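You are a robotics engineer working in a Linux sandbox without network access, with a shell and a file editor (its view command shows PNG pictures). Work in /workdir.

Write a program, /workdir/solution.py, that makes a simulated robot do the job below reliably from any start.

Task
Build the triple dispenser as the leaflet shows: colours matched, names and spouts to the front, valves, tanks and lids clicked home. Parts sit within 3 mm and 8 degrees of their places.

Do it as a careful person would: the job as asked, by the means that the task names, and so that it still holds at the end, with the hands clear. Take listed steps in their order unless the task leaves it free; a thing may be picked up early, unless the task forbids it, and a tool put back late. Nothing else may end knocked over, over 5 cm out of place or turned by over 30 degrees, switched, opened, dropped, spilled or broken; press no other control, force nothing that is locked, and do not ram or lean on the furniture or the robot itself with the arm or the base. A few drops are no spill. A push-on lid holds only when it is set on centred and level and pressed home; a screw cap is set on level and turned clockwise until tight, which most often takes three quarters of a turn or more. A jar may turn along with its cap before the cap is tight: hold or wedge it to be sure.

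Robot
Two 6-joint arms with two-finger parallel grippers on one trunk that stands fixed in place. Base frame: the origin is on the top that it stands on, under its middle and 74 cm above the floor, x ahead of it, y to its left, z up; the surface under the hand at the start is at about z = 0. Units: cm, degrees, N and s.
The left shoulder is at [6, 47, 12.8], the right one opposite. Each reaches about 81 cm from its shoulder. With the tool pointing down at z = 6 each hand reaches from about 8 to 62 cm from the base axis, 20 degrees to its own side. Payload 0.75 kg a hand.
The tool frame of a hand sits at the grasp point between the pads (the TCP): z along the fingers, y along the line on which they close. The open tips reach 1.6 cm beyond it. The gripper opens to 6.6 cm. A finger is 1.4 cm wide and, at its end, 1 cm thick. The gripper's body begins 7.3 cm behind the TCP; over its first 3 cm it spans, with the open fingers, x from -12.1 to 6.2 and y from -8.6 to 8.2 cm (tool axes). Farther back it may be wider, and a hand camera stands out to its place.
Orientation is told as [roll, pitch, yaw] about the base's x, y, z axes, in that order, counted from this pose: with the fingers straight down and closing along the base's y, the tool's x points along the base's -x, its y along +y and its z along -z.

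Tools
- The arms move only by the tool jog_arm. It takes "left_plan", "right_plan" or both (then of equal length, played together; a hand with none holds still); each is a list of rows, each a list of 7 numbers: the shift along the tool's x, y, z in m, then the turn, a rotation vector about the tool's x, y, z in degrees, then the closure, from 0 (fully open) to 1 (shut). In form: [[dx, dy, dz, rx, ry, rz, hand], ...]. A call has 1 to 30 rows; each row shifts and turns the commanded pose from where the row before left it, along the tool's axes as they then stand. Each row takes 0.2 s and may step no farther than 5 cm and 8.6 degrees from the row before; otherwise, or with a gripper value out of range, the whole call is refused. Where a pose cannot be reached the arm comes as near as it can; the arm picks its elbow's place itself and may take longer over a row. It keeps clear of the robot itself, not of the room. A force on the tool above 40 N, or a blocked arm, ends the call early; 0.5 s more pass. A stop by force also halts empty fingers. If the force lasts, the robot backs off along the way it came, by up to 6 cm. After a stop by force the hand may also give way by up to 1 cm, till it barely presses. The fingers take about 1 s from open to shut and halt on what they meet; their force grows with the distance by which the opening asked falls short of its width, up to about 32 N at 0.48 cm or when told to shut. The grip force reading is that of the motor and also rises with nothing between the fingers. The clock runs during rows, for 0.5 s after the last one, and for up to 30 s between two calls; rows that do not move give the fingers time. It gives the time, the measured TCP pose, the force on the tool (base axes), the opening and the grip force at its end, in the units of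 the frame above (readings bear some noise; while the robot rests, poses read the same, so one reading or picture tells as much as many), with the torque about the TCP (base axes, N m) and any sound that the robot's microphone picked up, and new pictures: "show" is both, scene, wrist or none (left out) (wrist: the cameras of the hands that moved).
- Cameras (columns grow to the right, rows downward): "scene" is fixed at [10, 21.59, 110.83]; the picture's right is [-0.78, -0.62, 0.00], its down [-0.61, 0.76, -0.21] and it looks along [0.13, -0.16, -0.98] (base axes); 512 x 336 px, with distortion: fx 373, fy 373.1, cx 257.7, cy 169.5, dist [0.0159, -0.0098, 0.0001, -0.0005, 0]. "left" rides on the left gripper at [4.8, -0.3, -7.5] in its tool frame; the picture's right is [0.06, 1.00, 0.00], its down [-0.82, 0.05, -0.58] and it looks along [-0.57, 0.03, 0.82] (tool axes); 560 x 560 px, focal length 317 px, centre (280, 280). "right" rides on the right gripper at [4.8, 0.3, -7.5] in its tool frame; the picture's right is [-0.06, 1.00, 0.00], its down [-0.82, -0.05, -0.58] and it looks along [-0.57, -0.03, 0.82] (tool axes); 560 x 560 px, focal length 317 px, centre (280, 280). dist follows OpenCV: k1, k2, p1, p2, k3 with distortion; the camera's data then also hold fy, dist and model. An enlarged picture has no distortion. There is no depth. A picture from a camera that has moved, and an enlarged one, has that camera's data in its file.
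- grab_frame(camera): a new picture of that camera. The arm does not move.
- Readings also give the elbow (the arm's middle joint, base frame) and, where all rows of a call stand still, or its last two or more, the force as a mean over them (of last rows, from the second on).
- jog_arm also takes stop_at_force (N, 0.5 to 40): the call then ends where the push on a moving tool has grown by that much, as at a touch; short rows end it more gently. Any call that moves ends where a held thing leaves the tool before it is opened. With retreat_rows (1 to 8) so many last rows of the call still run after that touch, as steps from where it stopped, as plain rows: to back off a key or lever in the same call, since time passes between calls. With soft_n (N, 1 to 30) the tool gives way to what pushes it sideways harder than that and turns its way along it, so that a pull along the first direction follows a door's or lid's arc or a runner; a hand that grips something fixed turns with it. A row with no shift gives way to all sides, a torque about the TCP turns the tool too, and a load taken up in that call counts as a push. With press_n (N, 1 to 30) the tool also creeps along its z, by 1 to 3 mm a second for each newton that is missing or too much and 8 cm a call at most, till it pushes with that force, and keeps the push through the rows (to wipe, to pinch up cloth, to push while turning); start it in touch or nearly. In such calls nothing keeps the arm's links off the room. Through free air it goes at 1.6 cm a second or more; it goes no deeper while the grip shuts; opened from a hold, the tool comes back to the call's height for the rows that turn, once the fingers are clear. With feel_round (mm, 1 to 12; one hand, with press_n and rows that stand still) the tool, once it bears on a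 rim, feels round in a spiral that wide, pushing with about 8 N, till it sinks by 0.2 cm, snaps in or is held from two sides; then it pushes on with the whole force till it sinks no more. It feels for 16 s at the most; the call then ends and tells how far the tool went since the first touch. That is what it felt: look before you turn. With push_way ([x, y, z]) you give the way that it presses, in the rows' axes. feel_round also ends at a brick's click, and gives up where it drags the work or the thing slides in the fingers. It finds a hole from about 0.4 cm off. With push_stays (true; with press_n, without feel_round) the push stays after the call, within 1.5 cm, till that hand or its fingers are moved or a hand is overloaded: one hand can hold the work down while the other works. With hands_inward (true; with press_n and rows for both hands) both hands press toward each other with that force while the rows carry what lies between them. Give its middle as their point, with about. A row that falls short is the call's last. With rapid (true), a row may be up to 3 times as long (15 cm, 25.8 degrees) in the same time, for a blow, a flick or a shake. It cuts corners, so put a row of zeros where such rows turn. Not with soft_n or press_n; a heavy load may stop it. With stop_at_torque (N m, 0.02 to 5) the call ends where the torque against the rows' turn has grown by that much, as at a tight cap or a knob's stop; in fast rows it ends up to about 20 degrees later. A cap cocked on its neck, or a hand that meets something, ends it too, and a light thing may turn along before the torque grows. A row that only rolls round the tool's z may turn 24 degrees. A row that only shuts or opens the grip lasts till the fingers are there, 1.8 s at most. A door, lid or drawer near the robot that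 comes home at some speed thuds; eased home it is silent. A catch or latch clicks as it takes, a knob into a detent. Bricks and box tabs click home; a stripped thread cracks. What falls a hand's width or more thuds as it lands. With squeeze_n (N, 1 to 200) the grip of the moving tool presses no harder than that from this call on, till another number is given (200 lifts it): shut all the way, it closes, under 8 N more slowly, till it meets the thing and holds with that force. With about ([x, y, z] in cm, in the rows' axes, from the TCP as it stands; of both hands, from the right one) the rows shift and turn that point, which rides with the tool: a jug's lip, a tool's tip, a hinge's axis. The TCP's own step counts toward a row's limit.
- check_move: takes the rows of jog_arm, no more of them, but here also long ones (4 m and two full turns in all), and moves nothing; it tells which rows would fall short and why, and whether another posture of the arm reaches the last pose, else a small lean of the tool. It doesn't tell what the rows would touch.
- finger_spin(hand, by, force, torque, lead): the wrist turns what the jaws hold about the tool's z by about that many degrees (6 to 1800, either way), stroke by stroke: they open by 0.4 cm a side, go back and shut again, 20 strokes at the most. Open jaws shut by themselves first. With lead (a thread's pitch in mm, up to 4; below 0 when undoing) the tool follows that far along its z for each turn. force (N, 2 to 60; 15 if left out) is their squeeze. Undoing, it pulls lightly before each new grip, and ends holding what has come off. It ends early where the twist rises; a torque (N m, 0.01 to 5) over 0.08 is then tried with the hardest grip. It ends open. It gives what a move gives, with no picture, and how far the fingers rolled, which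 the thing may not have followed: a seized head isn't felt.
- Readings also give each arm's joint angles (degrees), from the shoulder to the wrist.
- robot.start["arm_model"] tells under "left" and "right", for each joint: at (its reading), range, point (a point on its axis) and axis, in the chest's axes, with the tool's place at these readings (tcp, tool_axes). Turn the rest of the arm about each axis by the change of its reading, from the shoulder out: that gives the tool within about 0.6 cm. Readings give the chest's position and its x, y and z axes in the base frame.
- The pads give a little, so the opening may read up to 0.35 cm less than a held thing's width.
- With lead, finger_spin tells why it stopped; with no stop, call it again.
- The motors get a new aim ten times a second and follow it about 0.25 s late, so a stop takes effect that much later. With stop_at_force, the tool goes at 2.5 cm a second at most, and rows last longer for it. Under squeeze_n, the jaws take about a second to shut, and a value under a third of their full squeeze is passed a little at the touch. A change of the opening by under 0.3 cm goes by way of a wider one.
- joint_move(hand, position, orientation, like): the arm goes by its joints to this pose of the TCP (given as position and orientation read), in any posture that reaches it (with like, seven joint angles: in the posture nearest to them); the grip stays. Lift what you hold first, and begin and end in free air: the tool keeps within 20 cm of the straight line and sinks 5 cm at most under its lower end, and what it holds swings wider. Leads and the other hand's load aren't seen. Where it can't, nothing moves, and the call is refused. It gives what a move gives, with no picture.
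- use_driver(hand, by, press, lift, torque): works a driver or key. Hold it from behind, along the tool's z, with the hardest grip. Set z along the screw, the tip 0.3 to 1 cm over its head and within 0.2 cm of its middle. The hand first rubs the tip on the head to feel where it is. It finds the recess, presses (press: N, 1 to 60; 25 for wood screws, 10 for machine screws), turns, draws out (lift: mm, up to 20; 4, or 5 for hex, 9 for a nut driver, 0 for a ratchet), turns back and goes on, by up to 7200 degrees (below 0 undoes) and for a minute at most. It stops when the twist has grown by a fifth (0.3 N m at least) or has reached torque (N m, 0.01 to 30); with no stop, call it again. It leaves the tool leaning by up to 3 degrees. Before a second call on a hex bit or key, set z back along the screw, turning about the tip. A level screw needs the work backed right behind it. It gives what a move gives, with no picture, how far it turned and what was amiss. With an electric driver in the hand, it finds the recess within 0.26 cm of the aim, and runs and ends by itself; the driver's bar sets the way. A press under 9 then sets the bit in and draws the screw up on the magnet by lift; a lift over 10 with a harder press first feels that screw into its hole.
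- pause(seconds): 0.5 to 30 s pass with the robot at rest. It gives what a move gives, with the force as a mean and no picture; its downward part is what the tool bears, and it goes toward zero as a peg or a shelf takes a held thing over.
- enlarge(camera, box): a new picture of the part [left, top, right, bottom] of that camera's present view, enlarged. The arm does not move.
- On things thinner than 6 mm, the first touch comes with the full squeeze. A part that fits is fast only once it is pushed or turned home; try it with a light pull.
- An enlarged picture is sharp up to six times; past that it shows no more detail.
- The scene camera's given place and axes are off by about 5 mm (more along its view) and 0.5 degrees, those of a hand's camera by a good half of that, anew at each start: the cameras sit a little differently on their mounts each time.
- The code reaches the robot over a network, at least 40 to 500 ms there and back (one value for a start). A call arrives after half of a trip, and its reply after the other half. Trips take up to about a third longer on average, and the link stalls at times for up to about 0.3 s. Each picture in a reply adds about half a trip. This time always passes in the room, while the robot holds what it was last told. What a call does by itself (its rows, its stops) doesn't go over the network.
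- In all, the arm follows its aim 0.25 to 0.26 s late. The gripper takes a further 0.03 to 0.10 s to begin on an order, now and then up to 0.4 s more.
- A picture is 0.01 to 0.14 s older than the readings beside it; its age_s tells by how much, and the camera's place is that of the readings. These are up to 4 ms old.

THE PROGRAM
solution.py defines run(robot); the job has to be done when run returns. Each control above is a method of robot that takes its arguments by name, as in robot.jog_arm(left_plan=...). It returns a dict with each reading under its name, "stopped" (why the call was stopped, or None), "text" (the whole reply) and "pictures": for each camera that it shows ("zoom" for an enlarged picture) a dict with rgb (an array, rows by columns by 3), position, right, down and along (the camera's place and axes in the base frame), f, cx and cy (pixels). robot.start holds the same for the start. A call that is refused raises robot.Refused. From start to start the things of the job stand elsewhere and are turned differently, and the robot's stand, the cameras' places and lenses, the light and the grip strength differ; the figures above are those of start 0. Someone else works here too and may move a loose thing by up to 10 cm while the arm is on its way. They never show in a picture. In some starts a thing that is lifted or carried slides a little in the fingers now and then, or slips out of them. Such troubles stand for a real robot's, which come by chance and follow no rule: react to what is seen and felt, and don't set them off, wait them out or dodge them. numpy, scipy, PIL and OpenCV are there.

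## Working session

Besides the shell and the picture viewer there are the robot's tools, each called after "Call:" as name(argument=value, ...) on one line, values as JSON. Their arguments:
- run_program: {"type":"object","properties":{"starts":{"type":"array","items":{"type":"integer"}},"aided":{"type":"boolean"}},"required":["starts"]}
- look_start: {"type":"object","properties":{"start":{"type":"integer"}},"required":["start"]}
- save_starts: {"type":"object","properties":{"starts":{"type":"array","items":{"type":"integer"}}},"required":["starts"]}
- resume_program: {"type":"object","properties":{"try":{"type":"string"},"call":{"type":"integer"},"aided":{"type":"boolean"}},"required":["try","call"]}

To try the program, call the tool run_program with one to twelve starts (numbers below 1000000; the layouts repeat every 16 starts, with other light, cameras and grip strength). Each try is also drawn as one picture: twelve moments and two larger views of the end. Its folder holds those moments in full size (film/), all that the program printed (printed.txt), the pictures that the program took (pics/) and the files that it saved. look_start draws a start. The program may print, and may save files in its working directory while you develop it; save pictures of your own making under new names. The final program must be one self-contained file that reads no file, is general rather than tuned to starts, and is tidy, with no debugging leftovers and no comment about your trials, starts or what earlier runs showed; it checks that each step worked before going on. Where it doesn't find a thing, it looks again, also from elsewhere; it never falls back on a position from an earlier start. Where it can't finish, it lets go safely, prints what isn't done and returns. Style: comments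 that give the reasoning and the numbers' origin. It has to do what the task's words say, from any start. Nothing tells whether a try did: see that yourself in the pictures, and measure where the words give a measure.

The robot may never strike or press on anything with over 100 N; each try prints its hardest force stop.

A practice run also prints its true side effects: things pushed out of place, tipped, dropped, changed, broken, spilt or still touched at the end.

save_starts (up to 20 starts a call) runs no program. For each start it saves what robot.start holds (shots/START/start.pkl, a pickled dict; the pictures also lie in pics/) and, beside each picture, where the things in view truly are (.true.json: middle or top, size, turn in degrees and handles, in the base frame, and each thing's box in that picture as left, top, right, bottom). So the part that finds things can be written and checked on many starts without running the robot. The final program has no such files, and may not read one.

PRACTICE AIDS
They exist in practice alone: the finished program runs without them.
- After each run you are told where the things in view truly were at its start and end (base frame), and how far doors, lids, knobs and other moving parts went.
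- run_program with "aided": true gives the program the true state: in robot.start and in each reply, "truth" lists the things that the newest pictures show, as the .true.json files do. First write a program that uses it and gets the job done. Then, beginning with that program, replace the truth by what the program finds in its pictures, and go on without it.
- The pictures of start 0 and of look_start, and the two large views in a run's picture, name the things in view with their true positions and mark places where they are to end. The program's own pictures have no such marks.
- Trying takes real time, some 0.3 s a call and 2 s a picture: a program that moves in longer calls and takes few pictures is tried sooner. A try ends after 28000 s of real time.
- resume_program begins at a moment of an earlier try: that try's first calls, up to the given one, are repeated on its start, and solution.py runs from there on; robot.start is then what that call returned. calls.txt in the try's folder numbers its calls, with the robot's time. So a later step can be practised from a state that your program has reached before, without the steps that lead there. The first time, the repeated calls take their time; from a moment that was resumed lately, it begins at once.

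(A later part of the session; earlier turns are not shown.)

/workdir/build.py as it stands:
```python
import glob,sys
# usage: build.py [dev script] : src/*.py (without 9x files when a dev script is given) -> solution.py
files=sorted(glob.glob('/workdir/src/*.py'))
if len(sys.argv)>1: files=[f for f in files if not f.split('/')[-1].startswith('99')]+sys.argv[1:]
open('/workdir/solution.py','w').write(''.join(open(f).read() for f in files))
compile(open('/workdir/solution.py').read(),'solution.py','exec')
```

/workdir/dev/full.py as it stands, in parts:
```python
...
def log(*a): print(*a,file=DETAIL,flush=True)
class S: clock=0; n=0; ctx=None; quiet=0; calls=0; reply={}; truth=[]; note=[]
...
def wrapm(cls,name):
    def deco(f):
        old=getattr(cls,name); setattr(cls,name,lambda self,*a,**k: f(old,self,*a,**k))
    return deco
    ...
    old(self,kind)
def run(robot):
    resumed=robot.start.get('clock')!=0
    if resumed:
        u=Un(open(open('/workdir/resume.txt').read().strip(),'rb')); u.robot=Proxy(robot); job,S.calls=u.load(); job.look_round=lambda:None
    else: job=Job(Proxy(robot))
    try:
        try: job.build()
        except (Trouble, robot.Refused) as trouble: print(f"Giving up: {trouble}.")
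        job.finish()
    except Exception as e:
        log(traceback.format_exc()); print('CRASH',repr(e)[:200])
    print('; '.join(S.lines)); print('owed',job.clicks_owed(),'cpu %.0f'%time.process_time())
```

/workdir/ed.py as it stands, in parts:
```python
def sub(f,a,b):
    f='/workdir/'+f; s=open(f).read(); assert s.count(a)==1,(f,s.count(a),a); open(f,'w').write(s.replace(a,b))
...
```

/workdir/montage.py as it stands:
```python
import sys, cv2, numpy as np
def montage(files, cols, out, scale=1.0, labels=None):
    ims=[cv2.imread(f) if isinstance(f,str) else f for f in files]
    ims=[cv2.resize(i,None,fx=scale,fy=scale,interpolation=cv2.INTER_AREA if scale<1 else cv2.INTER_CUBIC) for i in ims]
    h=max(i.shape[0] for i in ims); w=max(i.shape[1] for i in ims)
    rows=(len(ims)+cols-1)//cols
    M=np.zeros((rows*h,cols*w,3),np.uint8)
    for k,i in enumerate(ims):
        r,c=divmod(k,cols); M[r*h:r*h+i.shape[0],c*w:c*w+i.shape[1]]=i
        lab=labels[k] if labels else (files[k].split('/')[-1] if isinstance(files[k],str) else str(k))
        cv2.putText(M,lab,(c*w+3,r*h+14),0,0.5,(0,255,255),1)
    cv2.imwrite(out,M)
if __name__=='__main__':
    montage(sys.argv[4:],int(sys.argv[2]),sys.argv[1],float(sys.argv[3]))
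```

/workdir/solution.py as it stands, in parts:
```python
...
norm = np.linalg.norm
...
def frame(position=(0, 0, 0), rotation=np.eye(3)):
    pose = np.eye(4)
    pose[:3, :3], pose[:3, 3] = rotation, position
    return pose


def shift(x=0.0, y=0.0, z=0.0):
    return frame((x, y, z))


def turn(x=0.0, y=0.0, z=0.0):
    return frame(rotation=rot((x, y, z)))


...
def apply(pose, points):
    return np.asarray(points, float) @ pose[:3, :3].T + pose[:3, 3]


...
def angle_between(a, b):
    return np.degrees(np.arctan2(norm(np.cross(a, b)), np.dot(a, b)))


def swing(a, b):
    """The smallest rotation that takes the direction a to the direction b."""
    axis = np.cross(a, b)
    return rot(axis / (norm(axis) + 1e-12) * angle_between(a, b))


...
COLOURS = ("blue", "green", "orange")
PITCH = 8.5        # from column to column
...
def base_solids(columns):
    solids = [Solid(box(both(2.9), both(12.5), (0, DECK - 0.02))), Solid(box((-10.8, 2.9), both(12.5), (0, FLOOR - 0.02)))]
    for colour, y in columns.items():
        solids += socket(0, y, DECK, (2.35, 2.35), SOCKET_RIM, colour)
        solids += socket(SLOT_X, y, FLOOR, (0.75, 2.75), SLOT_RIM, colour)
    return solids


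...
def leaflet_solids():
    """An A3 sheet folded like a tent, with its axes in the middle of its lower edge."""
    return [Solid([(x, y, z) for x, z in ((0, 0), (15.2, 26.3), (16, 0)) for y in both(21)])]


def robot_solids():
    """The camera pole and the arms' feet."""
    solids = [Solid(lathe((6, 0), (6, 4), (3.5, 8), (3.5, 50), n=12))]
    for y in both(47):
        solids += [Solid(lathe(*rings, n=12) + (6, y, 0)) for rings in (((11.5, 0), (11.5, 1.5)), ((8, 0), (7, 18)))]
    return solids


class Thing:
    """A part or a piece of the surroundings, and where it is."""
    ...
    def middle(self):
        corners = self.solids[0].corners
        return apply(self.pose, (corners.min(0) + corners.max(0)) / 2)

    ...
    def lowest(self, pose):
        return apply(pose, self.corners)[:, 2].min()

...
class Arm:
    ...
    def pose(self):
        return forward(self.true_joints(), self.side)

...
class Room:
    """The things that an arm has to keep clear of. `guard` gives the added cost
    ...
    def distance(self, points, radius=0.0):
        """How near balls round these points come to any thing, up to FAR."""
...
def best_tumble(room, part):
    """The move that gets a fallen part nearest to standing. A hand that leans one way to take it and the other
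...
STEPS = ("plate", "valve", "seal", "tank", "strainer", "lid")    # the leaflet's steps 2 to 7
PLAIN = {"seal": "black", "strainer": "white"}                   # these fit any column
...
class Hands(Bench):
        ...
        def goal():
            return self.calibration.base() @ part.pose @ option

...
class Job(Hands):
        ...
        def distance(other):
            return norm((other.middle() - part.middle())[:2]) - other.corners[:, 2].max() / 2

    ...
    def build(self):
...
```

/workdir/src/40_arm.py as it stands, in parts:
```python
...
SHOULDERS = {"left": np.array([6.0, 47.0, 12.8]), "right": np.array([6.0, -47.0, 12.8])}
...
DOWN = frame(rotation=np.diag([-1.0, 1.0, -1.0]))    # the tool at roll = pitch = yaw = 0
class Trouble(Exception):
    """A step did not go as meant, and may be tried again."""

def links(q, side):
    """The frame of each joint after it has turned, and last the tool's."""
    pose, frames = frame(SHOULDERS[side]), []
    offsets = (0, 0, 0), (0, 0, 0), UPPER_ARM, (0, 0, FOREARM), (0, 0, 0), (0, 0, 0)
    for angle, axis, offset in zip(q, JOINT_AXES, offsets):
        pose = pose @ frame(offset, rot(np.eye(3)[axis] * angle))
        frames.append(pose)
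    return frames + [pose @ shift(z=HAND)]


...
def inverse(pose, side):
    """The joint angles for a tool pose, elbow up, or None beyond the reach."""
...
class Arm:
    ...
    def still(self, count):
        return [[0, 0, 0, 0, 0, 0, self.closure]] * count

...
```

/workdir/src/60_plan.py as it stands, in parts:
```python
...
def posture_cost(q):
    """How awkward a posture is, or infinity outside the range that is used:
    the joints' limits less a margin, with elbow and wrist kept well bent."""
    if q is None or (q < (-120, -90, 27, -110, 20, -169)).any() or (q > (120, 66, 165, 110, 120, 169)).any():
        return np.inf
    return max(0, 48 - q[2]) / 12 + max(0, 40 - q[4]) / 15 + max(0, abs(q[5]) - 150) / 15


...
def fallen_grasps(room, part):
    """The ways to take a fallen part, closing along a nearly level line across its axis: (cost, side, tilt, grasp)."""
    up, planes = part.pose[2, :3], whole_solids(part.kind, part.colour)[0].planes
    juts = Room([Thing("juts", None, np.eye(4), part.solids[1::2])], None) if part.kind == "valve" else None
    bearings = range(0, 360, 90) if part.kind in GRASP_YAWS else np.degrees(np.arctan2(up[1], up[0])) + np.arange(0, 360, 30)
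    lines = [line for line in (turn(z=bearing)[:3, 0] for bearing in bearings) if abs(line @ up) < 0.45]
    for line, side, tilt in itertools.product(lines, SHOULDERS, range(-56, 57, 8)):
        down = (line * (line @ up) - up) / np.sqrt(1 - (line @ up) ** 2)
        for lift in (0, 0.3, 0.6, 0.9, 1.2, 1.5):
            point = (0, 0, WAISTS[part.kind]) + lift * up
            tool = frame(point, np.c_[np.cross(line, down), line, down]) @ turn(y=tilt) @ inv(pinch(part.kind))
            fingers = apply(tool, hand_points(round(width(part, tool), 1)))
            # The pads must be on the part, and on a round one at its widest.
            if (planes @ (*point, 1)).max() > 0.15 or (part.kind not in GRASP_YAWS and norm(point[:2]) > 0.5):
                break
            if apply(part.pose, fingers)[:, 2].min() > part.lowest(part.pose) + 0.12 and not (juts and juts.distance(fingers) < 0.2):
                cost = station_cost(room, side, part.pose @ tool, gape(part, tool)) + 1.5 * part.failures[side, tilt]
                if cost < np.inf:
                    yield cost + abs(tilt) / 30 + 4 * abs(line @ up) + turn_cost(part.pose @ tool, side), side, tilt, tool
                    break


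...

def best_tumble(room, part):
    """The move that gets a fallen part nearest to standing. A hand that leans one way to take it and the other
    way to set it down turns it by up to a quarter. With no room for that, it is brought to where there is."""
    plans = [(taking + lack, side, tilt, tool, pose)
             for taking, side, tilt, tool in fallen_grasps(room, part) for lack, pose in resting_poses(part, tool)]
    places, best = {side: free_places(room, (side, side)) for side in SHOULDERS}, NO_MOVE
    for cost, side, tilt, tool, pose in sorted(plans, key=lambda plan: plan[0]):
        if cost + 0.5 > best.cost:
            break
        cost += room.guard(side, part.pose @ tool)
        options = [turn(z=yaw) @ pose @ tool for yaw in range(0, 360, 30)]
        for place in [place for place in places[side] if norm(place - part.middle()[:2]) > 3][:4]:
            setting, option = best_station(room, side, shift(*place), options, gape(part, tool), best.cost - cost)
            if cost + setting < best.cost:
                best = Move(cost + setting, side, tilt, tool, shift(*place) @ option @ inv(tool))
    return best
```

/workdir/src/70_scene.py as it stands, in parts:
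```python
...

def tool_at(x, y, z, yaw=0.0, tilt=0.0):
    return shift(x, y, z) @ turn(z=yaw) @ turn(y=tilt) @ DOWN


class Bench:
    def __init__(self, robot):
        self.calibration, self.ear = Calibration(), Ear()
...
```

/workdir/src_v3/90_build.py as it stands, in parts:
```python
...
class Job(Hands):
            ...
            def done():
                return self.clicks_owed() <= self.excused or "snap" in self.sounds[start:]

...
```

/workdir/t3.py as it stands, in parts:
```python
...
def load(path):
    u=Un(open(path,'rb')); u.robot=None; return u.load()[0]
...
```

```bash
cd /workdir && cat t4.py | head -20; cat > tt.py <<'EOF'
import sys,random
exec(open('/workdir/solution.py').read())
rnd=random.Random(int(sys.argv[1]))
cols=dict(zip(COLOURS,(PITCH,0,-PITCH)))
fixed=[Thing("robot",None,np.eye(4),robot_solids()),Thing('d',None,shift(34,8,0),base_solids(cols)),Thing('l',None,shift(54,8,0),leaflet_solids())]
for k in range(8):
    while True:
        p=np.array([rnd.uniform(16,45),rnd.uniform(-35,45),0])
        if Room(fixed,None).distance(p[None]+(0,0,.3),2.5)>3: break
    fixed.append(Thing(rnd.choice(STEPS[1:]),'blue',shift(*p)))
room=Room(fixed,lambda s,p:0.)
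cases=[('plate',(0,90,0)),('plate',(0,-90,0)),('plate',(90,0,0)),('plate',(0,180,0)),('valve',(0,90,0)),('valve',(90,0,0)),('valve',(0,142,0)),('valve',(142,0,0)),('valve',(0,-145,0)),('seal',(0,90,0)),('tank',(0,90,0)),('tank',(0,180,0)),('strainer',(0,73,0)),('strainer',(0,180,0)),('lid',(0,90,0)),('lid',(0,180,0))]
for kind,r in cases:
    if len(sys.argv)>2 and kind not in sys.argv[2:]: continue
    part=Thing(kind,PLAIN.get(kind,'green'),np.eye(4))
    while True:
        part.pose=shift(rnd.uniform(16,45),rnd.uniform(-30,40))@turn(z=rnd.uniform(0,360))@turn(*r); part.pose[2,3]=-part.lowest(part.pose)
        if room.distance(apply(part.pose,part.corners))>1.5: break
    part.fallen=True; out=[]; t0=time.time(); p0=part.middle()
    for k in range(6):
        m=best_tumble(room,part)
        if not m.side: out.append('STUCK'); break
        tl=lambda T:angle_between(T[:3,2],(0,0,-1))
        out.append('%s c%.1f hand %.0f>%.0f part>%.0f(x%.1f)'%(m.side[0],m.cost,tl(part.pose@m.grasp),tl(m.goal@m.grasp),angle_between(m.goal[:3,2],(0,0,1)),m.goal[2,0]))
        up=m.goal[2,:3]
        rest=[(0,0,1),(0,0,-1)]
        if kind=='plate': rest+=[(1,0,0),(-1,0,0),(0,1,0),(0,-1,0)]
        elif kind=='valve': rest=[(0,0,1),(-1,0,0),(0,1,0),(0,-1,0)]+[turn(*a)[2,:3] for a in ((0,142,0),(0,-145,0),(142,0,0),(-142,0,0))]
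        else:
            h=up[:2]/(norm(up[:2])+1e-9); a=np.radians(73 if kind=='strainer' else 90); rest.append((*h*np.sin(a),np.cos(a)))
        b=min(rest,key=lambda b:angle_between(b,up))
        part.pose=m.goal@frame(rotation=swing(np.array(b,float),up)); part.pose[2,3]-=part.lowest(part.pose)
        if part.pose[2,2]>.99 or (kind=='seal' and part.pose[2,2]<-.99): break
    print(kind,r,np.round(p0[:2]),' | '.join(out),'%.0fs'%(time.time()-t0),flush=True)
EOF
python3 tt.py 1 > v/tt1.txt 2>&1 & python3 tt.py 2 > v/tt2.txt 2>&1; wait; cat v/tt1.txt; echo; cat v/tt2.txt
```

```text
import sys
exec(open('/workdir/solution.py').read())
u=Un(open(sys.argv[1],'rb')); u.robot=None; job=u.load()[0]
job.guard=lambda s,p:0.0
arm=job.arms['left']; print(arm.pose()[:3,3],arm.q,arm.command-arm.q,arm.sag,arm.way)
seal=min([p for p in job.loose if p.kind=='seal'],key=lambda p:norm(p.pose[:2,3]-(34.4,56.4)))
room=job.room()
m=best_move(job.room(but=seal),seal,seal.pose,job.calibration.base()@job.seat('seal','green'),['left'])
high=forward(lifted(seal.pose@m.grasp,9.8,'left'),'left')
pts=hand_points(6.6)
path=find_path(room,'left',arm.pose(),high,pts)
last=arm.true_joints()
for q in path:
    for s in np.linspace(0,1,3 if abs(q-last).max()<20 else 16)[1:]:
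        qq=last+s*(q-last); print(forward(qq,'left')[:3,3],room.clearance(qq,'left',pts))
    print('--',q); last=q
plate (0, 90, 0) [30.00 -9.00] r c3.0 hand 32>50 part>8(x-0.1) 2s
plate (0, -90, 0) [27.00 35.00] l c2.9 hand 32>50 part>8(x0.1) 2s
plate (90, 0, 0) [40.00 36.00] l c2.6 hand 56>34 part>0(x0.0) 2s
plate (0, 180, 0) [ 31.00 -21.00] r c11.0 hand 32>58 part>90(x0.0) | l c9.5 hand 0>0 part>90(x0.0) | l c5.5 hand 24>50 part>16(x0.0) 6s
valve (0, 90, 0) [26.00 28.00] l c5.2 hand 24>58 part>8(x-0.1) 2s
valve (90, 0, 0) [14.00  7.00] r c9.7 hand 8>8 part>90(x0.0) | r c9.6 hand 8>8 part>90(x0.0) | r c4.7 hand 24>58 part>8(x0.0) 5s
valve (0, 142, 0) [19.00  8.00] l c10.0 hand 0>52 part>90(x-1.0) | r c9.3 hand 0>0 part>90(x-1.0) | r c9.3 hand 0>0 part>90(x-1.0) | r c5.0 hand 24>58 part>8(x-0.1) 8s
valve (142, 0, 0) [ 39.00 -10.00] STUCK 2s
valve (0, -145, 0) [ 39.00 -18.00] r c15.1 hand 24>49 part>142(x-0.6) | r c9.4 hand 0>52 part>90(x-1.0) | l c9.3 hand 0>0 part>90(x-1.0) | l c5.3 hand 24>58 part>8(x-0.1) 8s
seal (0, 90, 0) [44.00 38.00] l c5.2 hand 24>50 part>164(x-0.3) 2s
tank (0, 90, 0) [ 41.00 -12.00] r c3.6 hand 32>58 part>0(x0.0) 3s
tank (0, 180, 0) [ 22.00 -27.00] r c10.8 hand 40>50 part>90(x-0.9) | r c3.2 hand 32>58 part>0(x0.0) 7s
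strainer (0, 73, 0) [ 30.00 -19.00] r c2.4 hand 16>57 part>0(x-0.0) 2s
strainer (0, 180, 0) [32.00 34.00] l c11.5 hand 32>58 part>90(x-1.0) | l c6.0 hand 0>57 part>16(x-0.3) 6s
lid (0, 90, 0) [ 19.00 -26.00] r c2.7 hand 40>50 part>0(x-0.0) 2s
lid (0, 180, 0) [43.00 25.00] l c11.3 hand 32>58 part>90(x0.9) | r c9.5 hand 0>0 part>90(x0.9) | r c9.5 hand 0>0 part>90(x0.9) | r c5.2 hand 24>50 part>16(x0.2) 8s

plate (0, 90, 0) [ 35.00 -11.00] r c2.9 hand 32>50 part>8(x-0.1) 3s
plate (0, -90, 0) [ 19.00 -10.00] r c2.9 hand 32>50 part>8(x0.1) 2s
plate (90, 0, 0) [ 43.00 -27.00] r c3.8 hand 40>50 part>0(x0.0) 2s
plate (0, 180, 0) [ 38.00 -26.00] r c11.7 hand 32>50 part>98(x1.0) | l c8.5 hand 0>0 part>90(x1.0) | l c5.2 hand 24>50 part>16(x0.3) 6s
valve (0, 90, 0) [ 25.00 -27.00] r c2.9 hand 40>50 part>0(x-0.0) 2s
valve (90, 0, 0) [ 17.00 -29.00] r c9.6 hand 8>8 part>90(x0.0) | r c9.6 hand 8>8 part>90(x0.0) | r c5.1 hand 24>58 part>8(x0.0) 5s
valve (0, 142, 0) [ 45.00 -30.00] r c9.5 hand 0>52 part>90(x-1.0) | l c9.7 hand 8>8 part>90(x-1.0) | l c5.3 hand 24>58 part>8(x-0.1) 5s
valve (142, 0, 0) [ 43.00 -23.00] STUCK 1s
valve (0, -145, 0) [ 40.00 -27.00] r c15.2 hand 24>49 part>142(x-0.6) | r c9.4 hand 0>52 part>90(x-1.0) | l c9.7 hand 8>8 part>90(x-1.0) | l c5.3 hand 24>58 part>8(x-0.1) 9s
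seal (0, 90, 0) [30.00 -7.00] STUCK 2s
tank (0, 90, 0) [ 30.00 -12.00] r c3.3 hand 32>58 part>0(x0.0) 2s
tank (0, 180, 0) [ 35.00 -12.00] r c10.9 hand 40>50 part>90(x-0.5) | r c3.2 hand 32>58 part>0(x-0.0) 9s
strainer (0, 73, 0) [45.00 20.00] l c2.5 hand 32>41 part>0(x0.0) 3s
strainer (0, 180, 0) [17.00 11.00] l c11.4 hand 32>58 part>90(x-0.9) | l c6.0 hand 0>57 part>16(x-0.2) 8s
lid (0, 90, 0) [ 43.00 -21.00] r c2.8 hand 40>50 part>0(x-0.0) 2s
lid (0, 180, 0) [ 16.00 -28.00] r c11.2 hand 32>58 part>90(x-0.9) | l c9.8 hand 8>8 part>90(x-0.9) | l c5.5 hand 24>50 part>16(x-0.2) 6s
```

```bash
cd /workdir && cat > e.py <<'EOF'
from ed import *
f='src/60_plan.py'
sub(f,'if abs(line @ up) < 0.45]','if abs(line @ up) < 0.65]')
sub(f,'closing along a nearly level line across its axis','closing along a fairly level line across its axis')
sub(f,'''        options = [turn(z=yaw) @ pose @ tool for yaw in range(0, 360, 30)]
        for place in [place for place in places[side] if norm(place - part.middle()[:2]) > 3][:4]:
''','''        for place in [place for place in places[side] if norm(place - part.middle()[:2]) > 3][:4]:
            options = [turn(z=yaw) @ pose @ tool for yaw in range(0, 360, 30) if handy(shift(*place) @ turn(z=yaw) @ pose)]
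''')
sub(f,'''def best_tumble(room, part):
''','''def handy(pose):
    """Whether a hand can lean in over the top end of a part that is left lying so."""
    tool = tool_at(*pose[:2, 3], 2, np.degrees(np.arctan2(*-pose[1::-1, 2])), -40)
    postures = [q * (1, 1, 1, 1, 1, 0) for side in SHOULDERS if (q := inverse(tool, side)) is not None]
    return abs(pose[2, 2]) > 0.5 or any(posture_cost(q) < 1 for q in postures)


def best_tumble(room, part):
''')
sub('src/70_scene.py','''def tool_at(x, y, z, yaw=0.0, tilt=0.0):
    return shift(x, y, z) @ turn(z=yaw) @ turn(y=tilt) @ DOWN


''','')
sub('src/40_arm.py','''def links(q, side):
''','''def tool_at(x, y, z, yaw=0.0, tilt=0.0):
    return shift(x, y, z) @ turn(z=yaw) @ turn(y=tilt) @ DOWN


def links(q, side):
''')
EOF
python3 e.py && python3 build.py dev/full.py && (python3 tt.py 1 plate valve lid > v/tt1.txt 2>&1 & python3 tt.py 2 plate valve lid seal > v/tt2.txt 2>&1; wait; cat v/tt1.txt; echo; cat v/tt2.txt)
```

```text
plate (0, 90, 0) [30.00 -9.00] r c3.0 hand 32>50 part>8(x-0.1) 2s
plate (0, -90, 0) [27.00 35.00] l c2.9 hand 32>50 part>8(x0.1) 1s
plate (90, 0, 0) [40.00 36.00] l c2.6 hand 56>34 part>0(x0.0) 1s
plate (0, 180, 0) [ 31.00 -21.00] r c11.0 hand 32>58 part>90(x0.0) | l c9.6 hand 0>0 part>90(x0.0) | l c2.7 hand 40>50 part>0(x0.0) 3s
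valve (0, 90, 0) [26.00 28.00] l c5.2 hand 24>58 part>8(x-0.1) 1s
valve (90, 0, 0) [14.00  7.00] r c9.7 hand 8>8 part>90(x0.0) | r c3.1 hand 48>42 part>0(x-0.0) 2s
valve (0, 142, 0) [19.00  8.00] l c10.0 hand 0>52 part>90(x-1.0) | r c9.4 hand 0>0 part>90(x-1.0) | r c3.1 hand 48>42 part>0(x0.0) 3s
valve (142, 0, 0) [ 39.00 -10.00] r c16.7 hand 38>38 part>142(x-0.6) | r c10.7 hand 16>36 part>90(x-1.0) | r c3.0 hand 40>50 part>0(x-0.0) 3s
valve (0, -145, 0) [ 39.00 -18.00] r c15.1 hand 24>49 part>142(x-0.6) | r c9.4 hand 0>52 part>90(x-1.0) | l c9.4 hand 0>0 part>90(x-1.0) | l c3.1 hand 48>42 part>0(x0.0) 5s
lid (0, 90, 0) [43.00 38.00] l c5.2 hand 43>50 part>8(x-0.1) 1s
lid (0, 180, 0) [ 44.00 -14.00] r c11.3 hand 32>58 part>90(x1.0) | l c7.6 hand 38>50 part>16(x0.2) 3s

plate (0, 90, 0) [ 35.00 -11.00] r c2.9 hand 32>50 part>8(x-0.1) 2s
plate (0, -90, 0) [ 19.00 -10.00] r c2.9 hand 32>50 part>8(x0.1) 2s
plate (90, 0, 0) [ 43.00 -27.00] r c3.8 hand 40>50 part>0(x0.0) 1s
plate (0, 180, 0) [ 38.00 -26.00] r c11.7 hand 32>50 part>98(x1.0) | l c8.6 hand 0>0 part>90(x1.0) | l c3.3 hand 48>34 part>8(x0.1) 4s
valve (0, 90, 0) [ 25.00 -27.00] r c2.9 hand 40>50 part>0(x-0.0) 1s
valve (90, 0, 0) [ 17.00 -29.00] r c9.6 hand 8>8 part>90(x0.0) | r c3.3 hand 48>42 part>0(x-0.0) 2s
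valve (0, 142, 0) [ 45.00 -30.00] r c9.5 hand 0>52 part>90(x-1.0) | l c9.8 hand 8>8 part>90(x-1.0) | l c4.6 hand 16>58 part>16(x-0.3) 3s
valve (142, 0, 0) [ 43.00 -23.00] r c15.3 hand 41>58 part>106(x-1.0) | l c9.9 hand 16>16 part>90(x-1.0) | l c4.6 hand 16>58 part>16(x-0.3) 3s
valve (0, -145, 0) [ 40.00 -27.00] r c15.2 hand 24>49 part>142(x-0.6) | r c9.4 hand 0>52 part>90(x-1.0) | l c9.8 hand 8>8 part>90(x-1.0) | l c4.6 hand 16>58 part>16(x-0.3) 4s
seal (0, 90, 0) [30.00 -7.00] STUCK 1s
lid (0, 90, 0) [ 36.00 -11.00] r c3.7 hand 32>50 part>8(x-0.1) 1s
lid (0, 180, 0) [43.00 20.00] l c11.4 hand 32>58 part>90(x1.0) | l c5.9 hand 38>50 part>16(x0.2) 4s
```

Call:
run_program(starts=[141,134], aided=true)

```text
start 141: the program ran to its end; ended at 1280 s after 688 calls; force stops 0; side effects: none; picture: runs/046_start141/film.png
truly, at the start (base frame, cm): name plate middle [43.3, 13.6, 1.2], turned -69.0 degrees; rubber seal middle [53.4, -2.1, 0.5], turned -44.0 degrees; strainer middle [48.5, -9.3, 1.5], turned 121.0 degrees; name plate middle [56.3, -18.7, 1.2], turned 40.0 degrees; rubber seal middle [48.9, 22.4, 0.5], turned -58.0 degrees; strainer middle [53.0, -34.3, 1.5], turned -77.0 degrees; name plate middle [47.0, -26.5, 1.2], turned 141.0 degrees; rubber seal middle [52.9, 28.5, 0.5], turned 157.0 degrees; strainer middle [46.0, 3.6, 1.5], turned 178.0 degrees; dosing valve middle [23.8, 47.5, 2.6], turned -80.0 degrees; dispenser tank middle [40.8, 42.3, 4.0], turned -4.0 degrees; tank lid middle [27.4, -18.0, 1.2], turned 84.0 degrees; dosing valve middle [32.2, 31.1, 2.6], turned -66.0 degrees; dispenser tank middle [51.3, 48.7, 4.0], turned 9.0 degrees; tank lid middle [39.8, -10.7, 1.2], turned -81.0 degrees; dosing valve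 middle [17.7, 28.5, 2.6], turned -62.0 degrees
truly, at the end (base frame, cm): name plate middle [27.3, 18.6, 1.8], turned -90.0 degrees; rubber seal middle [36.5, 1.6, 6.9], turned -24.0 degrees; name plate middle [27.3, 10.0, 1.8], turned -89.0 degrees; name plate middle [27.3, 1.6, 1.8], turned -90.0 degrees; strainer middle [36.5, 18.6, 14.1], turned 156.0 degrees; dosing valve middle [35.2, 18.5, 5.4], turned -90.0 degrees; dispenser tank middle [36.5, 18.5, 10.4], turned -44.0 degrees; tank lid middle [36.5, 18.5, 14.8], turned 106.0 degrees; dosing valve middle [35.2, 10.0, 5.4], turned -90.0 degrees; dispenser tank middle [36.5, 10.0, 10.4], turned -55.0 degrees; tank lid middle [36.5, 10.0, 14.8], turned -122.0 degrees; dosing valve middle [35.2, 1.5, 5.4], turned -90.0 degrees; dispenser tank middle [36.5, 1.5, 10.4], turned -114.0 degrees; tank lid middle [36.5, 1.5, 14.8], turned -36.0 degrees
base [36.18 10.17  0.01  0.54] n 18 least 13 fronts? 0 t 117.0
Trying again: the green tank is not where it was.
The dispenser is built.
o.pla r0 x3 sought wedge0; b.pla l0; g.pla r-8 relay; g.pla l0; b.val l0 snap; g.val l0 snap; o.val l0 snap; sea l0; sea l0; sea r-24 pop | PINCHv snap; b.tan l0 | TOPt snap .; green tank l0 TROUBLE c400 ; g.tan l0 x2 | TOPt . snap .; o.tan l-8 | TOPt snap .; str l-8; str r-16 x2; str r-40 x2; o.lid r-16 | TOPl snap .; g.lid r-40 | TOPl . . . snap .; b.lid l-32 x2 | TOPl . . snap .
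owed 0 cpu 193

start 134: the program ran to its end; ended at 1312 s after 703 calls; force stops 0; side effects: none; picture: runs/046_start134/film.png
truly, at the start (base frame, cm): name plate middle [21.3, 1.8, 1.2], turned 176.0 degrees; rubber seal middle [21.4, -14.1, 0.5], turned 20.0 degrees; strainer middle [62.9, -25.3, 1.5], turned -171.0 degrees; name plate middle [14.0, -7.1, 1.2], turned -82.0 degrees; rubber seal middle [22.0, -3.5, 0.5], turned -147.0 degrees; strainer middle [44.5, 2.5, 1.5], turned -62.0 degrees; name plate middle [59.3, -17.5, 1.2], turned 41.0 degrees; rubber seal middle [44.2, 11.0, 0.5], turned 52.0 degrees; strainer middle [31.0, -25.8, 1.5], turned -126.0 degrees; dosing valve middle [34.2, 40.4, 2.6], turned -105.0 degrees; dispenser tank middle [39.7, 29.1, 4.0], turned -65.0 degrees; tank lid middle [37.9, -44.0, 1.2], turned 33.0 degrees; dosing valve middle [23.3, 19.3, 2.6], turned -84.0 degrees; dispenser tank middle [47.1, 38.1, 4.0], turned -124.0 degrees; tank lid middle [45.0, -14.1, 1.2], turned -109.0 degrees; dosing valve middle [26.4, 28.2, 2.6], turned -104.0 degrees
truly, at the end (base frame, cm): name plate middle [27.3, 8.5, 1.8], turned -90.0 degrees; rubber seal middle [36.5, -8.4, 6.9], turned 18.0 degrees; name plate middle [27.3, 0.0, 1.8], turned -90.0 degrees; strainer middle [36.5, 8.5, 14.1], turned -84.0 degrees; name plate middle [27.3, -8.5, 1.8], turned -90.0 degrees; rubber seal middle [36.5, 0.0, 6.9], turned -29.0 degrees; dosing valve middle [35.2, 8.5, 5.4], turned -90.0 degrees; dispenser tank middle [36.5, 8.5, 10.4], turned -104.0 degrees; tank lid middle [36.5, 8.5, 14.8], turned 32.0 degrees; dosing valve middle [35.2, 0.0, 5.4], turned -90.0 degrees; dispenser tank middle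 [36.5, 0.0, 10.4], turned 179.0 degrees; tank lid middle [36.5, 0.0, 14.8], turned -150.0 degrees; dosing valve middle [35.2, -8.5, 5.4], turned -90.0 degrees; dispenser tank middle [36.5, -8.5, 10.4], turned 156.0 degrees; tank lid middle [36.5, -8.5, 14.8], turned 115.0 degrees
base [36.55  0.25 -0.06  0.36] n 18 least 17 fronts? 1 t 110.2
The dispenser is built.
o.pla r16 sought; b.pla l0 sought; g.pla l0 sought; b.val l0 snap; g.val l0 snap; o.val l0 relay; o.val r0 snap; sea r0; sea l0; sea l-8; str l-8 relay; b.tan l0 | TOPt snap .; g.tan l-8 | TOPt . snap, pop . PINCHv snap; o.tan l-32 | TOPt . . snap .; str l0; str r0; str r-16; o.lid r0 | TOPl . . . snap .; g.lid r-16 | TOPl . . snap .; b.lid r-32 | TOPl . . . snap, pop . PINCHv snap
owed 0 cpu 202
```

```bash
cd /workdir && grep -h -B1 "seated plate" runs/046_*/detail.txt | cut -c1-150; grep -h "seated [tlv]" runs/046_*/detail.txt | cut -c1-150; n=$(grep -h "seated plate" runs/046_start141/detail.txt | awk '{printf "runs/046_start141/o%03d.jpg ",$2}'); python3 montage.py v/m.png 3 0.8 $n
```

```text
      coverage 0.92
      fit 17 seated plate -0.13 c81 24 1.00 [-0.01 -0.01 -0.01 -0.10 -0.36  0.07] [0.09 0.05 0.11]
--
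      coverage 0.88
      fit 27 seated plate -0.06 c110 25 1.00 [-0.01  0.03  0.05 -0.17 -0.16 -0.23] [0.09 0.05 0.10]
--
      coverage 0.94
      fit 37 seated plate -0.21 c139 22 0.91 [-0.01 -0.00  0.05  0.06 -0.61  0.10] [0.09 0.07 0.19]
--
      coverage 0.93
      fit 23 seated plate -0.18 c92 22 0.95 [ 0.00  0.01  0.10 -0.85 -0.09  0.09] [0.09 0.07 0.18]
--
      coverage 0.93
      fit 32 seated plate -0.19 c123 25 0.92 [ 0.02  0.01  0.03 -0.80  1.19  0.15] [0.09 0.06 0.18]
--
      coverage 0.92
      fit 45 seated plate -0.12 c180 25 1.00 [ 0.01  0.01  0.03 -0.52  0.92 -0.13] [0.09 0.05 0.10]
      fit 102 seated tank -0.03 c390 69 0.97 [-0.02 -0.00  0.02 -0.11  0.11 -0.04] [0.03 0.08 0.03]
      fit 112 seated tank 0.03 c428 62 0.94 [-0.01 -0.02  0.04 -0.27  0.28 -0.28] [0.07 0.07 0.03]
      fit 124 seated tank 0.01 c480 83 0.90 [ 0.02 -0.06  0.01 -0.66 -0.21 -0.20] [0.04 0.07 0.02]
      fit 161 seated lid 0.07 c596 62 1.00 [-0.01 -0.04  0.06  0.41 -0.05  0.08] [0.03 0.03 0.04]
      fit 171 seated lid 0.13 c637 72 1.00 [ 0.01  0.01  0.07 -0.06  0.37  0.26] [0.02 0.02 0.03]
      fit 181 seated lid 0.04 c677 79 0.99 [-0.01 -0.03  0.04 -0.74  0.13  0.33] [0.02 0.02 0.03]
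      fit 104 seated tank -0.04 c388 65 0.88 [-0.02 -0.01  0.02  0.05  0.34 -0.00] [0.06 0.08 0.04]
      fit 117 seated tank 0.08 c429 65 0.95 [-0.00 -0.00  0.06 -0.17  0.10 -0.11] [0.04 0.08 0.03]
      fit 127 seated tank -0.01 c468 67 0.91 [ 0.01 -0.04  0.03 -0.53  0.14 -0.31] [0.07 0.08 0.03]
      fit 172 seated lid 0.13 c595 71 1.00 [-0.01 -0.02  0.07 -0.35  0.14 -0.18] [0.02 0.02 0.03]
      fit 182 seated lid 0.06 c636 85 1.00 [-0.03 -0.01  0.03 -0.81  0.59  0.40] [0.02 0.02 0.02]
      fit 194 seated lid 0.26 c676 73 1.00 [-0.06  0.02  0.11  0.46  0.33 -0.30] [0.02 0.03 0.03]
```

View /workdir/v/m.png

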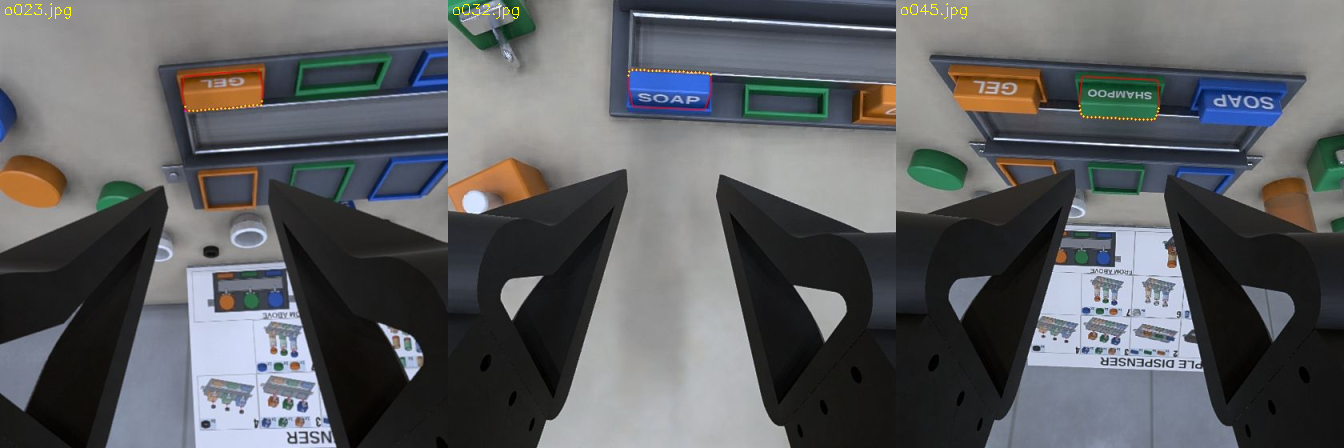

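```bash
cd /workdir && grep -h -A3 "TEXT" runs/04[0-6]_*/detail.txt | cut -c1-220 | head -50; grep -c sought runs/046_*/detail.txt;  grep -h -A1 "sought" runs/046_start134/detail.txt | grep moved
```

```text
   TEXT c165 stopped in row 9 (left hand): the held thing left the tool; the commanded pose is now the measured one []
TROUBLE the left arm ended early: stopped in row 9 (left hand): the held thing left the tool; the commanded pose is now the measured one ['thud']
SNAPSHOT valve 167

--
   TEXT c190 None ["out of reach, approached as far as the arm can: row 1 (row 1: the arm would meet the robot's body; short by 0.3 cm and 0.0 degrees)"]
TROUBLE the left arm ended early: out of reach, approached as far as the arm can: row 1 (row 1: the arm would meet the robot's body; short by 0.3 cm and 0.0 degrees) []

== blue valve [21.96 38.22] left tilt -16 cost 1.6 -> blue t318 c205 [-48.96  12.73 108.82  15.96  48.84 -58.19]
--
   TEXT c137 stopped in row 1 (left hand): the held thing left the tool; the commanded pose is now the measured one []
TROUBLE the left arm ended early: stopped in row 1 (left hand): the held thing left the tool; the commanded pose is now the measured one ['try', 'sought']
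runs/046_start134/detail.txt:6
runs/046_start141/detail.txt:2
      held moved [-0.01 -0.00  0.00 -0.02  0.13  0.04] w 1.3 True
      held moved [ 0.01  0.00 -0.03  0.00 -0.06  0.01] w 1.29 True
      held moved [-0.00 -0.01 -0.03 -0.01  0.34 -0.08] w 1.3 True
```

```bash
cd /workdir && cat > dev/inj.py <<'EOF'

# ---- drop injection ----
import random
P_DROP=.33
class I: rnd=None; mode=None; job=None; done=set(); n=0; k=0
@wrapm(Job,'carry')
def _(old,self,part,move,column=None):
    I.job=self; I.rnd=random.Random(int(abs(part.pose[0,3]*1e4))); I.mode=None
    key=(part.kind,column)
    if column and key not in I.done and I.rnd.random()<P_DROP:
        I.done.add(key); I.mode=I.rnd.choice(['travel','travel','travel','travel','nudge','rise']); I.k=I.rnd.randrange(0,5)
    old(self,part,move,column)
@wrapm(Arm,'send')
def _(old,self,rows,**k):
    if I.mode and I.job.held and rows:
        names=[f.name for f in traceback.extract_stack()]
        hit=I.mode=='travel' and 'cross' in names or I.mode=='rise' and 'rise' in names
        if I.mode=='nudge' and 'nudge' in names: I.k-=1; hit=I.k<0
        if hit:
            n=len(rows); a=I.rnd.randrange(1,max(2,n-3)) if I.mode!='nudge' else 0
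            part=I.job.held; wide=max(0,1-(self.opening+1.2)/6.6)
            rows=[list(r) for r in rows[:a+3]]+self.still(1); rows=[list(r) for r in rows]
            for r in rows[a:]: r[6]=wide
            old(self,rows); old(self,self.still(2))
            log('   INJECT',I.mode,a,n,self.pose()[:3,3],'c%d'%S.calls); S.note.append('DROP:%s'%I.mode); I.mode=None
            self.command=self.q+self.sag; self.way=np.zeros(6)
            raise Trouble('the held thing left the tool')
    old(self,rows,**k)
EOF
python3 - <<'EOF'
import re
s=open('/workdir/dev/full.py').read()
s=s.replace("""def run(robot):
    resumed""","""import builtins
def print(*a):
    t=' '.join(map(str,a))
    if t.startswith(('Trying again','Going on','Trying another')): log('PRINT',t); S.lines.append('<%s>'%t.split(': ',1)[1][:60].replace('the ',''))
    else: builtins.print(t)
def run(robot):
    resumed""")
open('/workdir/dev/full.py','w').write(s)
EOF
cat dev/full.py dev/inj.py > dev/x.py; python3 build.py dev/x.py
```

```text
(no output)
```

Call:
run_program(starts=[142,143], aided=true)

```text
start 142: the program crashed; ended at 7 s after 3 calls; force stops 0; side effects: none; picture: runs/047_start142/film.png
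truly, at the start (base frame, cm): name plate middle [15.1, -24.1, 1.2], turned -147.0 degrees; rubber seal middle [40.6, 28.3, 0.5], turned -116.0 degrees; strainer middle [46.2, 16.9, 1.5], turned 22.0 degrees; name plate middle [42.3, -16.9, 1.2], turned 66.0 degrees; rubber seal middle [11.9, 35.0, 0.5], turned -78.0 degrees; strainer middle [57.7, -28.2, 1.5], turned -150.0 degrees; name plate middle [44.9, 2.1, 1.2], turned -71.0 degrees; rubber seal middle [58.1, 47.8, 0.5], turned 65.0 degrees; strainer middle [19.5, -5.0, 1.5], turned -97.0 degrees; dosing valve middle [25.8, 50.2, 2.6], turned -136.0 degrees; dispenser tank middle [42.0, 37.5, 4.0], turned -177.0 degrees; tank lid middle [43.5, -36.8, 1.2], turned 82.0 degrees; dosing valve middle [24.8, 27.8, 2.6], turned -59.0 degrees; dispenser tank middle [46.9, 47.7, 4.0], turned -87.0 degrees; tank lid middle [35.2, -13.8, 1.2], turned 34.0 degrees; dosing valve middle [30.8, 38.3, 2.6], turned -82.0 degrees
truly, at the end (base frame, cm): name plate middle [15.1, -24.1, 1.2], turned -147.0 degrees; strainer middle [46.2, 16.9, 1.5], turned 22.0 degrees; name plate middle [42.3, -16.9, 1.2], turned 66.0 degrees; rubber seal middle [11.9, 35.0, 0.5], turned -78.0 degrees; strainer middle [57.7, -28.2, 1.5], turned -150.0 degrees; name plate middle [44.9, 2.1, 1.2], turned -71.0 degrees; rubber seal middle [58.1, 47.8, 0.5], turned 65.0 degrees; strainer middle [19.5, -5.0, 1.5], turned -97.0 degrees; dispenser tank middle [42.0, 37.5, 4.0], turned -177.0 degrees; tank lid middle [43.5, -36.8, 1.2], turned 82.0 degrees; dosing valve middle [24.8, 27.8, 2.6], turned -59.0 degrees; dispenser tank middle [46.9, 47.7, 4.0], turned -87.0 degrees; tank lid middle [35.2, -13.8, 1.2], turned 34.0 degrees; dosing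 valve middle [30.8, 38.3, 2.6], turned -82.0 degrees; dispenser tank middle [49.4, 33.0, 4.0], turned -109.0 degrees; tank lid middle [38.5, -26.4, 1.2], turned 139.0 degrees
l last):
  File "solution.py", line 2647, in run
    try: job.build()
         ~~~~~~~~~^^
  File "solution.py", line 2469, in build
    self.look_round()
    ~~~~~~~~~~~~~~~^^
  File "solution.py", line 2510, in <lambda>
    old=getattr(cls,name); setattr(cls,name,lambda self,*a,**k: f(old,self,*a,**k))
                                                                ~^^^^^^^^^^^^^^^^^
  File "solution.py", line 2576, in _
    old(self); print('base',self.calibration.state[:4],'n',len(self.loose),'least',round(self.loose[-1].evidence),'fronts?',sum(not p.front_known for p in self.loose),'t',S.clock)
    ~~~^^^^^^
  File "solution.py", line 2184, in look_round
    self.find_leaflet(self.find_dispenser())
                      ~~~~~~~~~~~~~~~~~~~^^
  File "solution.py", line 1778, in find_dispenser
    if self.calibrate(eye, 200):
       ~~~~~~~~~~~~~~^^^^^^^^^^
  File "solution.py", line 2510, in <lambda>
    old=getattr(cls,name); setattr(cls,name,lambda self,*a,**k: f(old,self,*a,**k))
                                                                ~^^^^^^^^^^^^^^^^^
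  File "solution.py", line 2560, in _
    def _(old,self,*a): r=old(self,*a); show('base %s'%r,FITS[-1]); return r
                                        ~~~~^^^^^^^^^^^^^^^^^^^^^^
  File "solution.py", line 2516, in show
    S.n+=1; cv2.imwrite('o%03d.jpg'%S.n,overlay(f.view,f),[1,80]); log('      fit',S.n,tag,'c%d'%S.calls,f.seen,'%.2f'%f.support,f.change,np.sqrt(np.diag(f.cov))[:3])
                                                                   ~~~^^^^^^^^^^^^^^^^^^^^^^^^^^^^^^^^^^^^^^^^^^^^^^^^^^^^^^^^^^^^^^^^^^^^^^^^^^^^^^^^^^^^^^^^^^^^^^^^
  File "solution.py", line 2498, in log
    def log(*a): print(*a,file=DETAIL,flush=True)
                 ~~~~~^^^^^^^^^^^^^^^^^^^^^^^^^^^
TypeError: print() got an unexpected keyword argument 'file'

During handling of the above exception, another exception occurred:

Traceback (most recent call last):
  File "solution.py", line 2651, in run
    log(traceback.format_exc()); print('CRASH',repr(e)[:200])
    ~~~^^^^^^^^^^^^^^^^^^^^^^^^
  File "solution.py", line 2498, in log
    def log(*a): print(*a,file=DETAIL,flush=True)
                 ~~~~~^^^^^^^^^^^^^^^^^^^^^^^^^^^
TypeError: print() got an unexpected keyword argument 'file'

start 143: the program crashed; ended at 5 s after 3 calls; force stops 0; side effects: none; picture: runs/047_start143/film.png
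truly, at the start (base frame, cm): name plate middle [44.7, 4.0, 1.2], turned 117.0 degrees; rubber seal middle [39.5, 3.3, 0.5], turned -15.0 degrees; strainer middle [12.9, 10.2, 1.5], turned -65.0 degrees; name plate middle [46.2, -26.2, 1.2], turned -56.0 degrees; rubber seal middle [43.2, 22.0, 0.5], turned 27.0 degrees; strainer middle [26.4, -26.0, 1.5], turned -171.0 degrees; name plate middle [57.2, -13.1, 1.2], turned 23.0 degrees; rubber seal middle [51.1, 44.5, 0.5], turned 177.0 degrees; strainer middle [19.8, -18.2, 1.5], turned 87.0 degrees; dosing valve middle [34.9, 56.4, 2.6], turned 133.0 degrees; dispenser tank middle [35.9, 41.4, 4.0], turned -92.0 degrees; tank lid middle [33.3, -23.3, 1.2], turned -90.0 degrees; dosing valve middle [12.9, 32.7, 2.6], turned -90.0 degrees; dispenser tank middle [47.9, 51.1, 4.0], turned -98.0 degrees; tank lid middle [40.9, -4.6, 1.2], turned -84.0 degrees; dosing valve middle [19.8, 47.3, 2.6], turned -121.0 degrees
truly, at the end (base frame, cm): name plate middle [44.7, 4.0, 1.2], turned 117.0 degrees; rubber seal middle [39.5, 3.3, 0.5], turned -15.0 degrees; strainer middle [12.9, 10.2, 1.5], turned -65.0 degrees; name plate middle [46.2, -26.2, 1.2], turned -56.0 degrees; rubber seal middle [43.2, 22.0, 0.5], turned 27.0 degrees; strainer middle [26.4, -26.0, 1.5], turned -171.0 degrees; name plate middle [57.2, -13.1, 1.2], turned 23.0 degrees; rubber seal middle [51.1, 44.5, 0.5], turned 177.0 degrees; strainer middle [19.8, -18.2, 1.5], turned 87.0 degrees; dosing valve middle [34.9, 56.4, 2.6], turned 133.0 degrees; dispenser tank middle [35.9, 41.4, 4.0], turned -92.0 degrees; tank lid middle [33.3, -23.3, 1.2], turned -90.0 degrees; dosing valve middle [12.9, 32.7, 2.6], turned -90.0 degrees; dispenser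 tank middle [47.9, 51.1, 4.0], turned -98.0 degrees; tank lid middle [40.9, -4.6, 1.2], turned -84.0 degrees; dosing valve middle [19.8, 47.3, 2.6], turned -121.0 degrees
l last):
  File "solution.py", line 2647, in run
    try: job.build()
         ~~~~~~~~~^^
  File "solution.py", line 2469, in build
    self.look_round()
    ~~~~~~~~~~~~~~~^^
  File "solution.py", line 2510, in <lambda>
    old=getattr(cls,name); setattr(cls,name,lambda self,*a,**k: f(old,self,*a,**k))
                                                                ~^^^^^^^^^^^^^^^^^
  File "solution.py", line 2576, in _
    old(self); print('base',self.calibration.state[:4],'n',len(self.loose),'least',round(self.loose[-1].evidence),'fronts?',sum(not p.front_known for p in self.loose),'t',S.clock)
    ~~~^^^^^^
  File "solution.py", line 2184, in look_round
    self.find_leaflet(self.find_dispenser())
                      ~~~~~~~~~~~~~~~~~~~^^
  File "solution.py", line 1778, in find_dispenser
    if self.calibrate(eye, 200):
       ~~~~~~~~~~~~~~^^^^^^^^^^
  File "solution.py", line 2510, in <lambda>
    old=getattr(cls,name); setattr(cls,name,lambda self,*a,**k: f(old,self,*a,**k))
                                                                ~^^^^^^^^^^^^^^^^^
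  File "solution.py", line 2560, in _
    def _(old,self,*a): r=old(self,*a); show('base %s'%r,FITS[-1]); return r
                                        ~~~~^^^^^^^^^^^^^^^^^^^^^^
  File "solution.py", line 2516, in show
    S.n+=1; cv2.imwrite('o%03d.jpg'%S.n,overlay(f.view,f),[1,80]); log('      fit',S.n,tag,'c%d'%S.calls,f.seen,'%.2f'%f.support,f.change,np.sqrt(np.diag(f.cov))[:3])
                                                                   ~~~^^^^^^^^^^^^^^^^^^^^^^^^^^^^^^^^^^^^^^^^^^^^^^^^^^^^^^^^^^^^^^^^^^^^^^^^^^^^^^^^^^^^^^^^^^^^^^^^
  File "solution.py", line 2498, in log
    def log(*a): print(*a,file=DETAIL,flush=True)
                 ~~~~~^^^^^^^^^^^^^^^^^^^^^^^^^^^
TypeError: print() got an unexpected keyword argument 'file'

During handling of the above exception, another exception occurred:

Traceback (most recent call last):
  File "solution.py", line 2651, in run
    log(traceback.format_exc()); print('CRASH',repr(e)[:200])
    ~~~^^^^^^^^^^^^^^^^^^^^^^^^
  File "solution.py", line 2498, in log
    def log(*a): print(*a,file=DETAIL,flush=True)
                 ~~~~~^^^^^^^^^^^^^^^^^^^^^^^^^^^
TypeError: print() got an unexpected keyword argument 'file'
```

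```bash
cd /workdir && sed -i 's/^def log(\*a): print(/import builtins\ndef log(*a): builtins.print(/' dev/full.py && cat > mk.sh <<'EOF'
#!/bin/bash
# mk.sh [dev files]: dev build + offline smoke check
cd /workdir; cat dev/full.py "$@" > dev/x.py; python3 build.py dev/x.py || exit 1
mkdir -p /tmp/mock; cd /tmp/mock; python3 - <<'P'
import pickle,runpy,glob
st=pickle.load(open(sorted(glob.glob('/workdir/shots/*/start.pkl'))[0],'rb'))
class R:
    start=st
    class Refused(Exception): pass
    def __getattr__(s,n): return lambda **k: dict(st,stopped=None,text='')
runpy.run_path('/workdir/solution.py')['run'](R())
P
EOF
chmod +x mk.sh; ./mk.sh dev/inj.py
```

```text
CRASH KeyError('zoom')

owed 0 cpu 8
```

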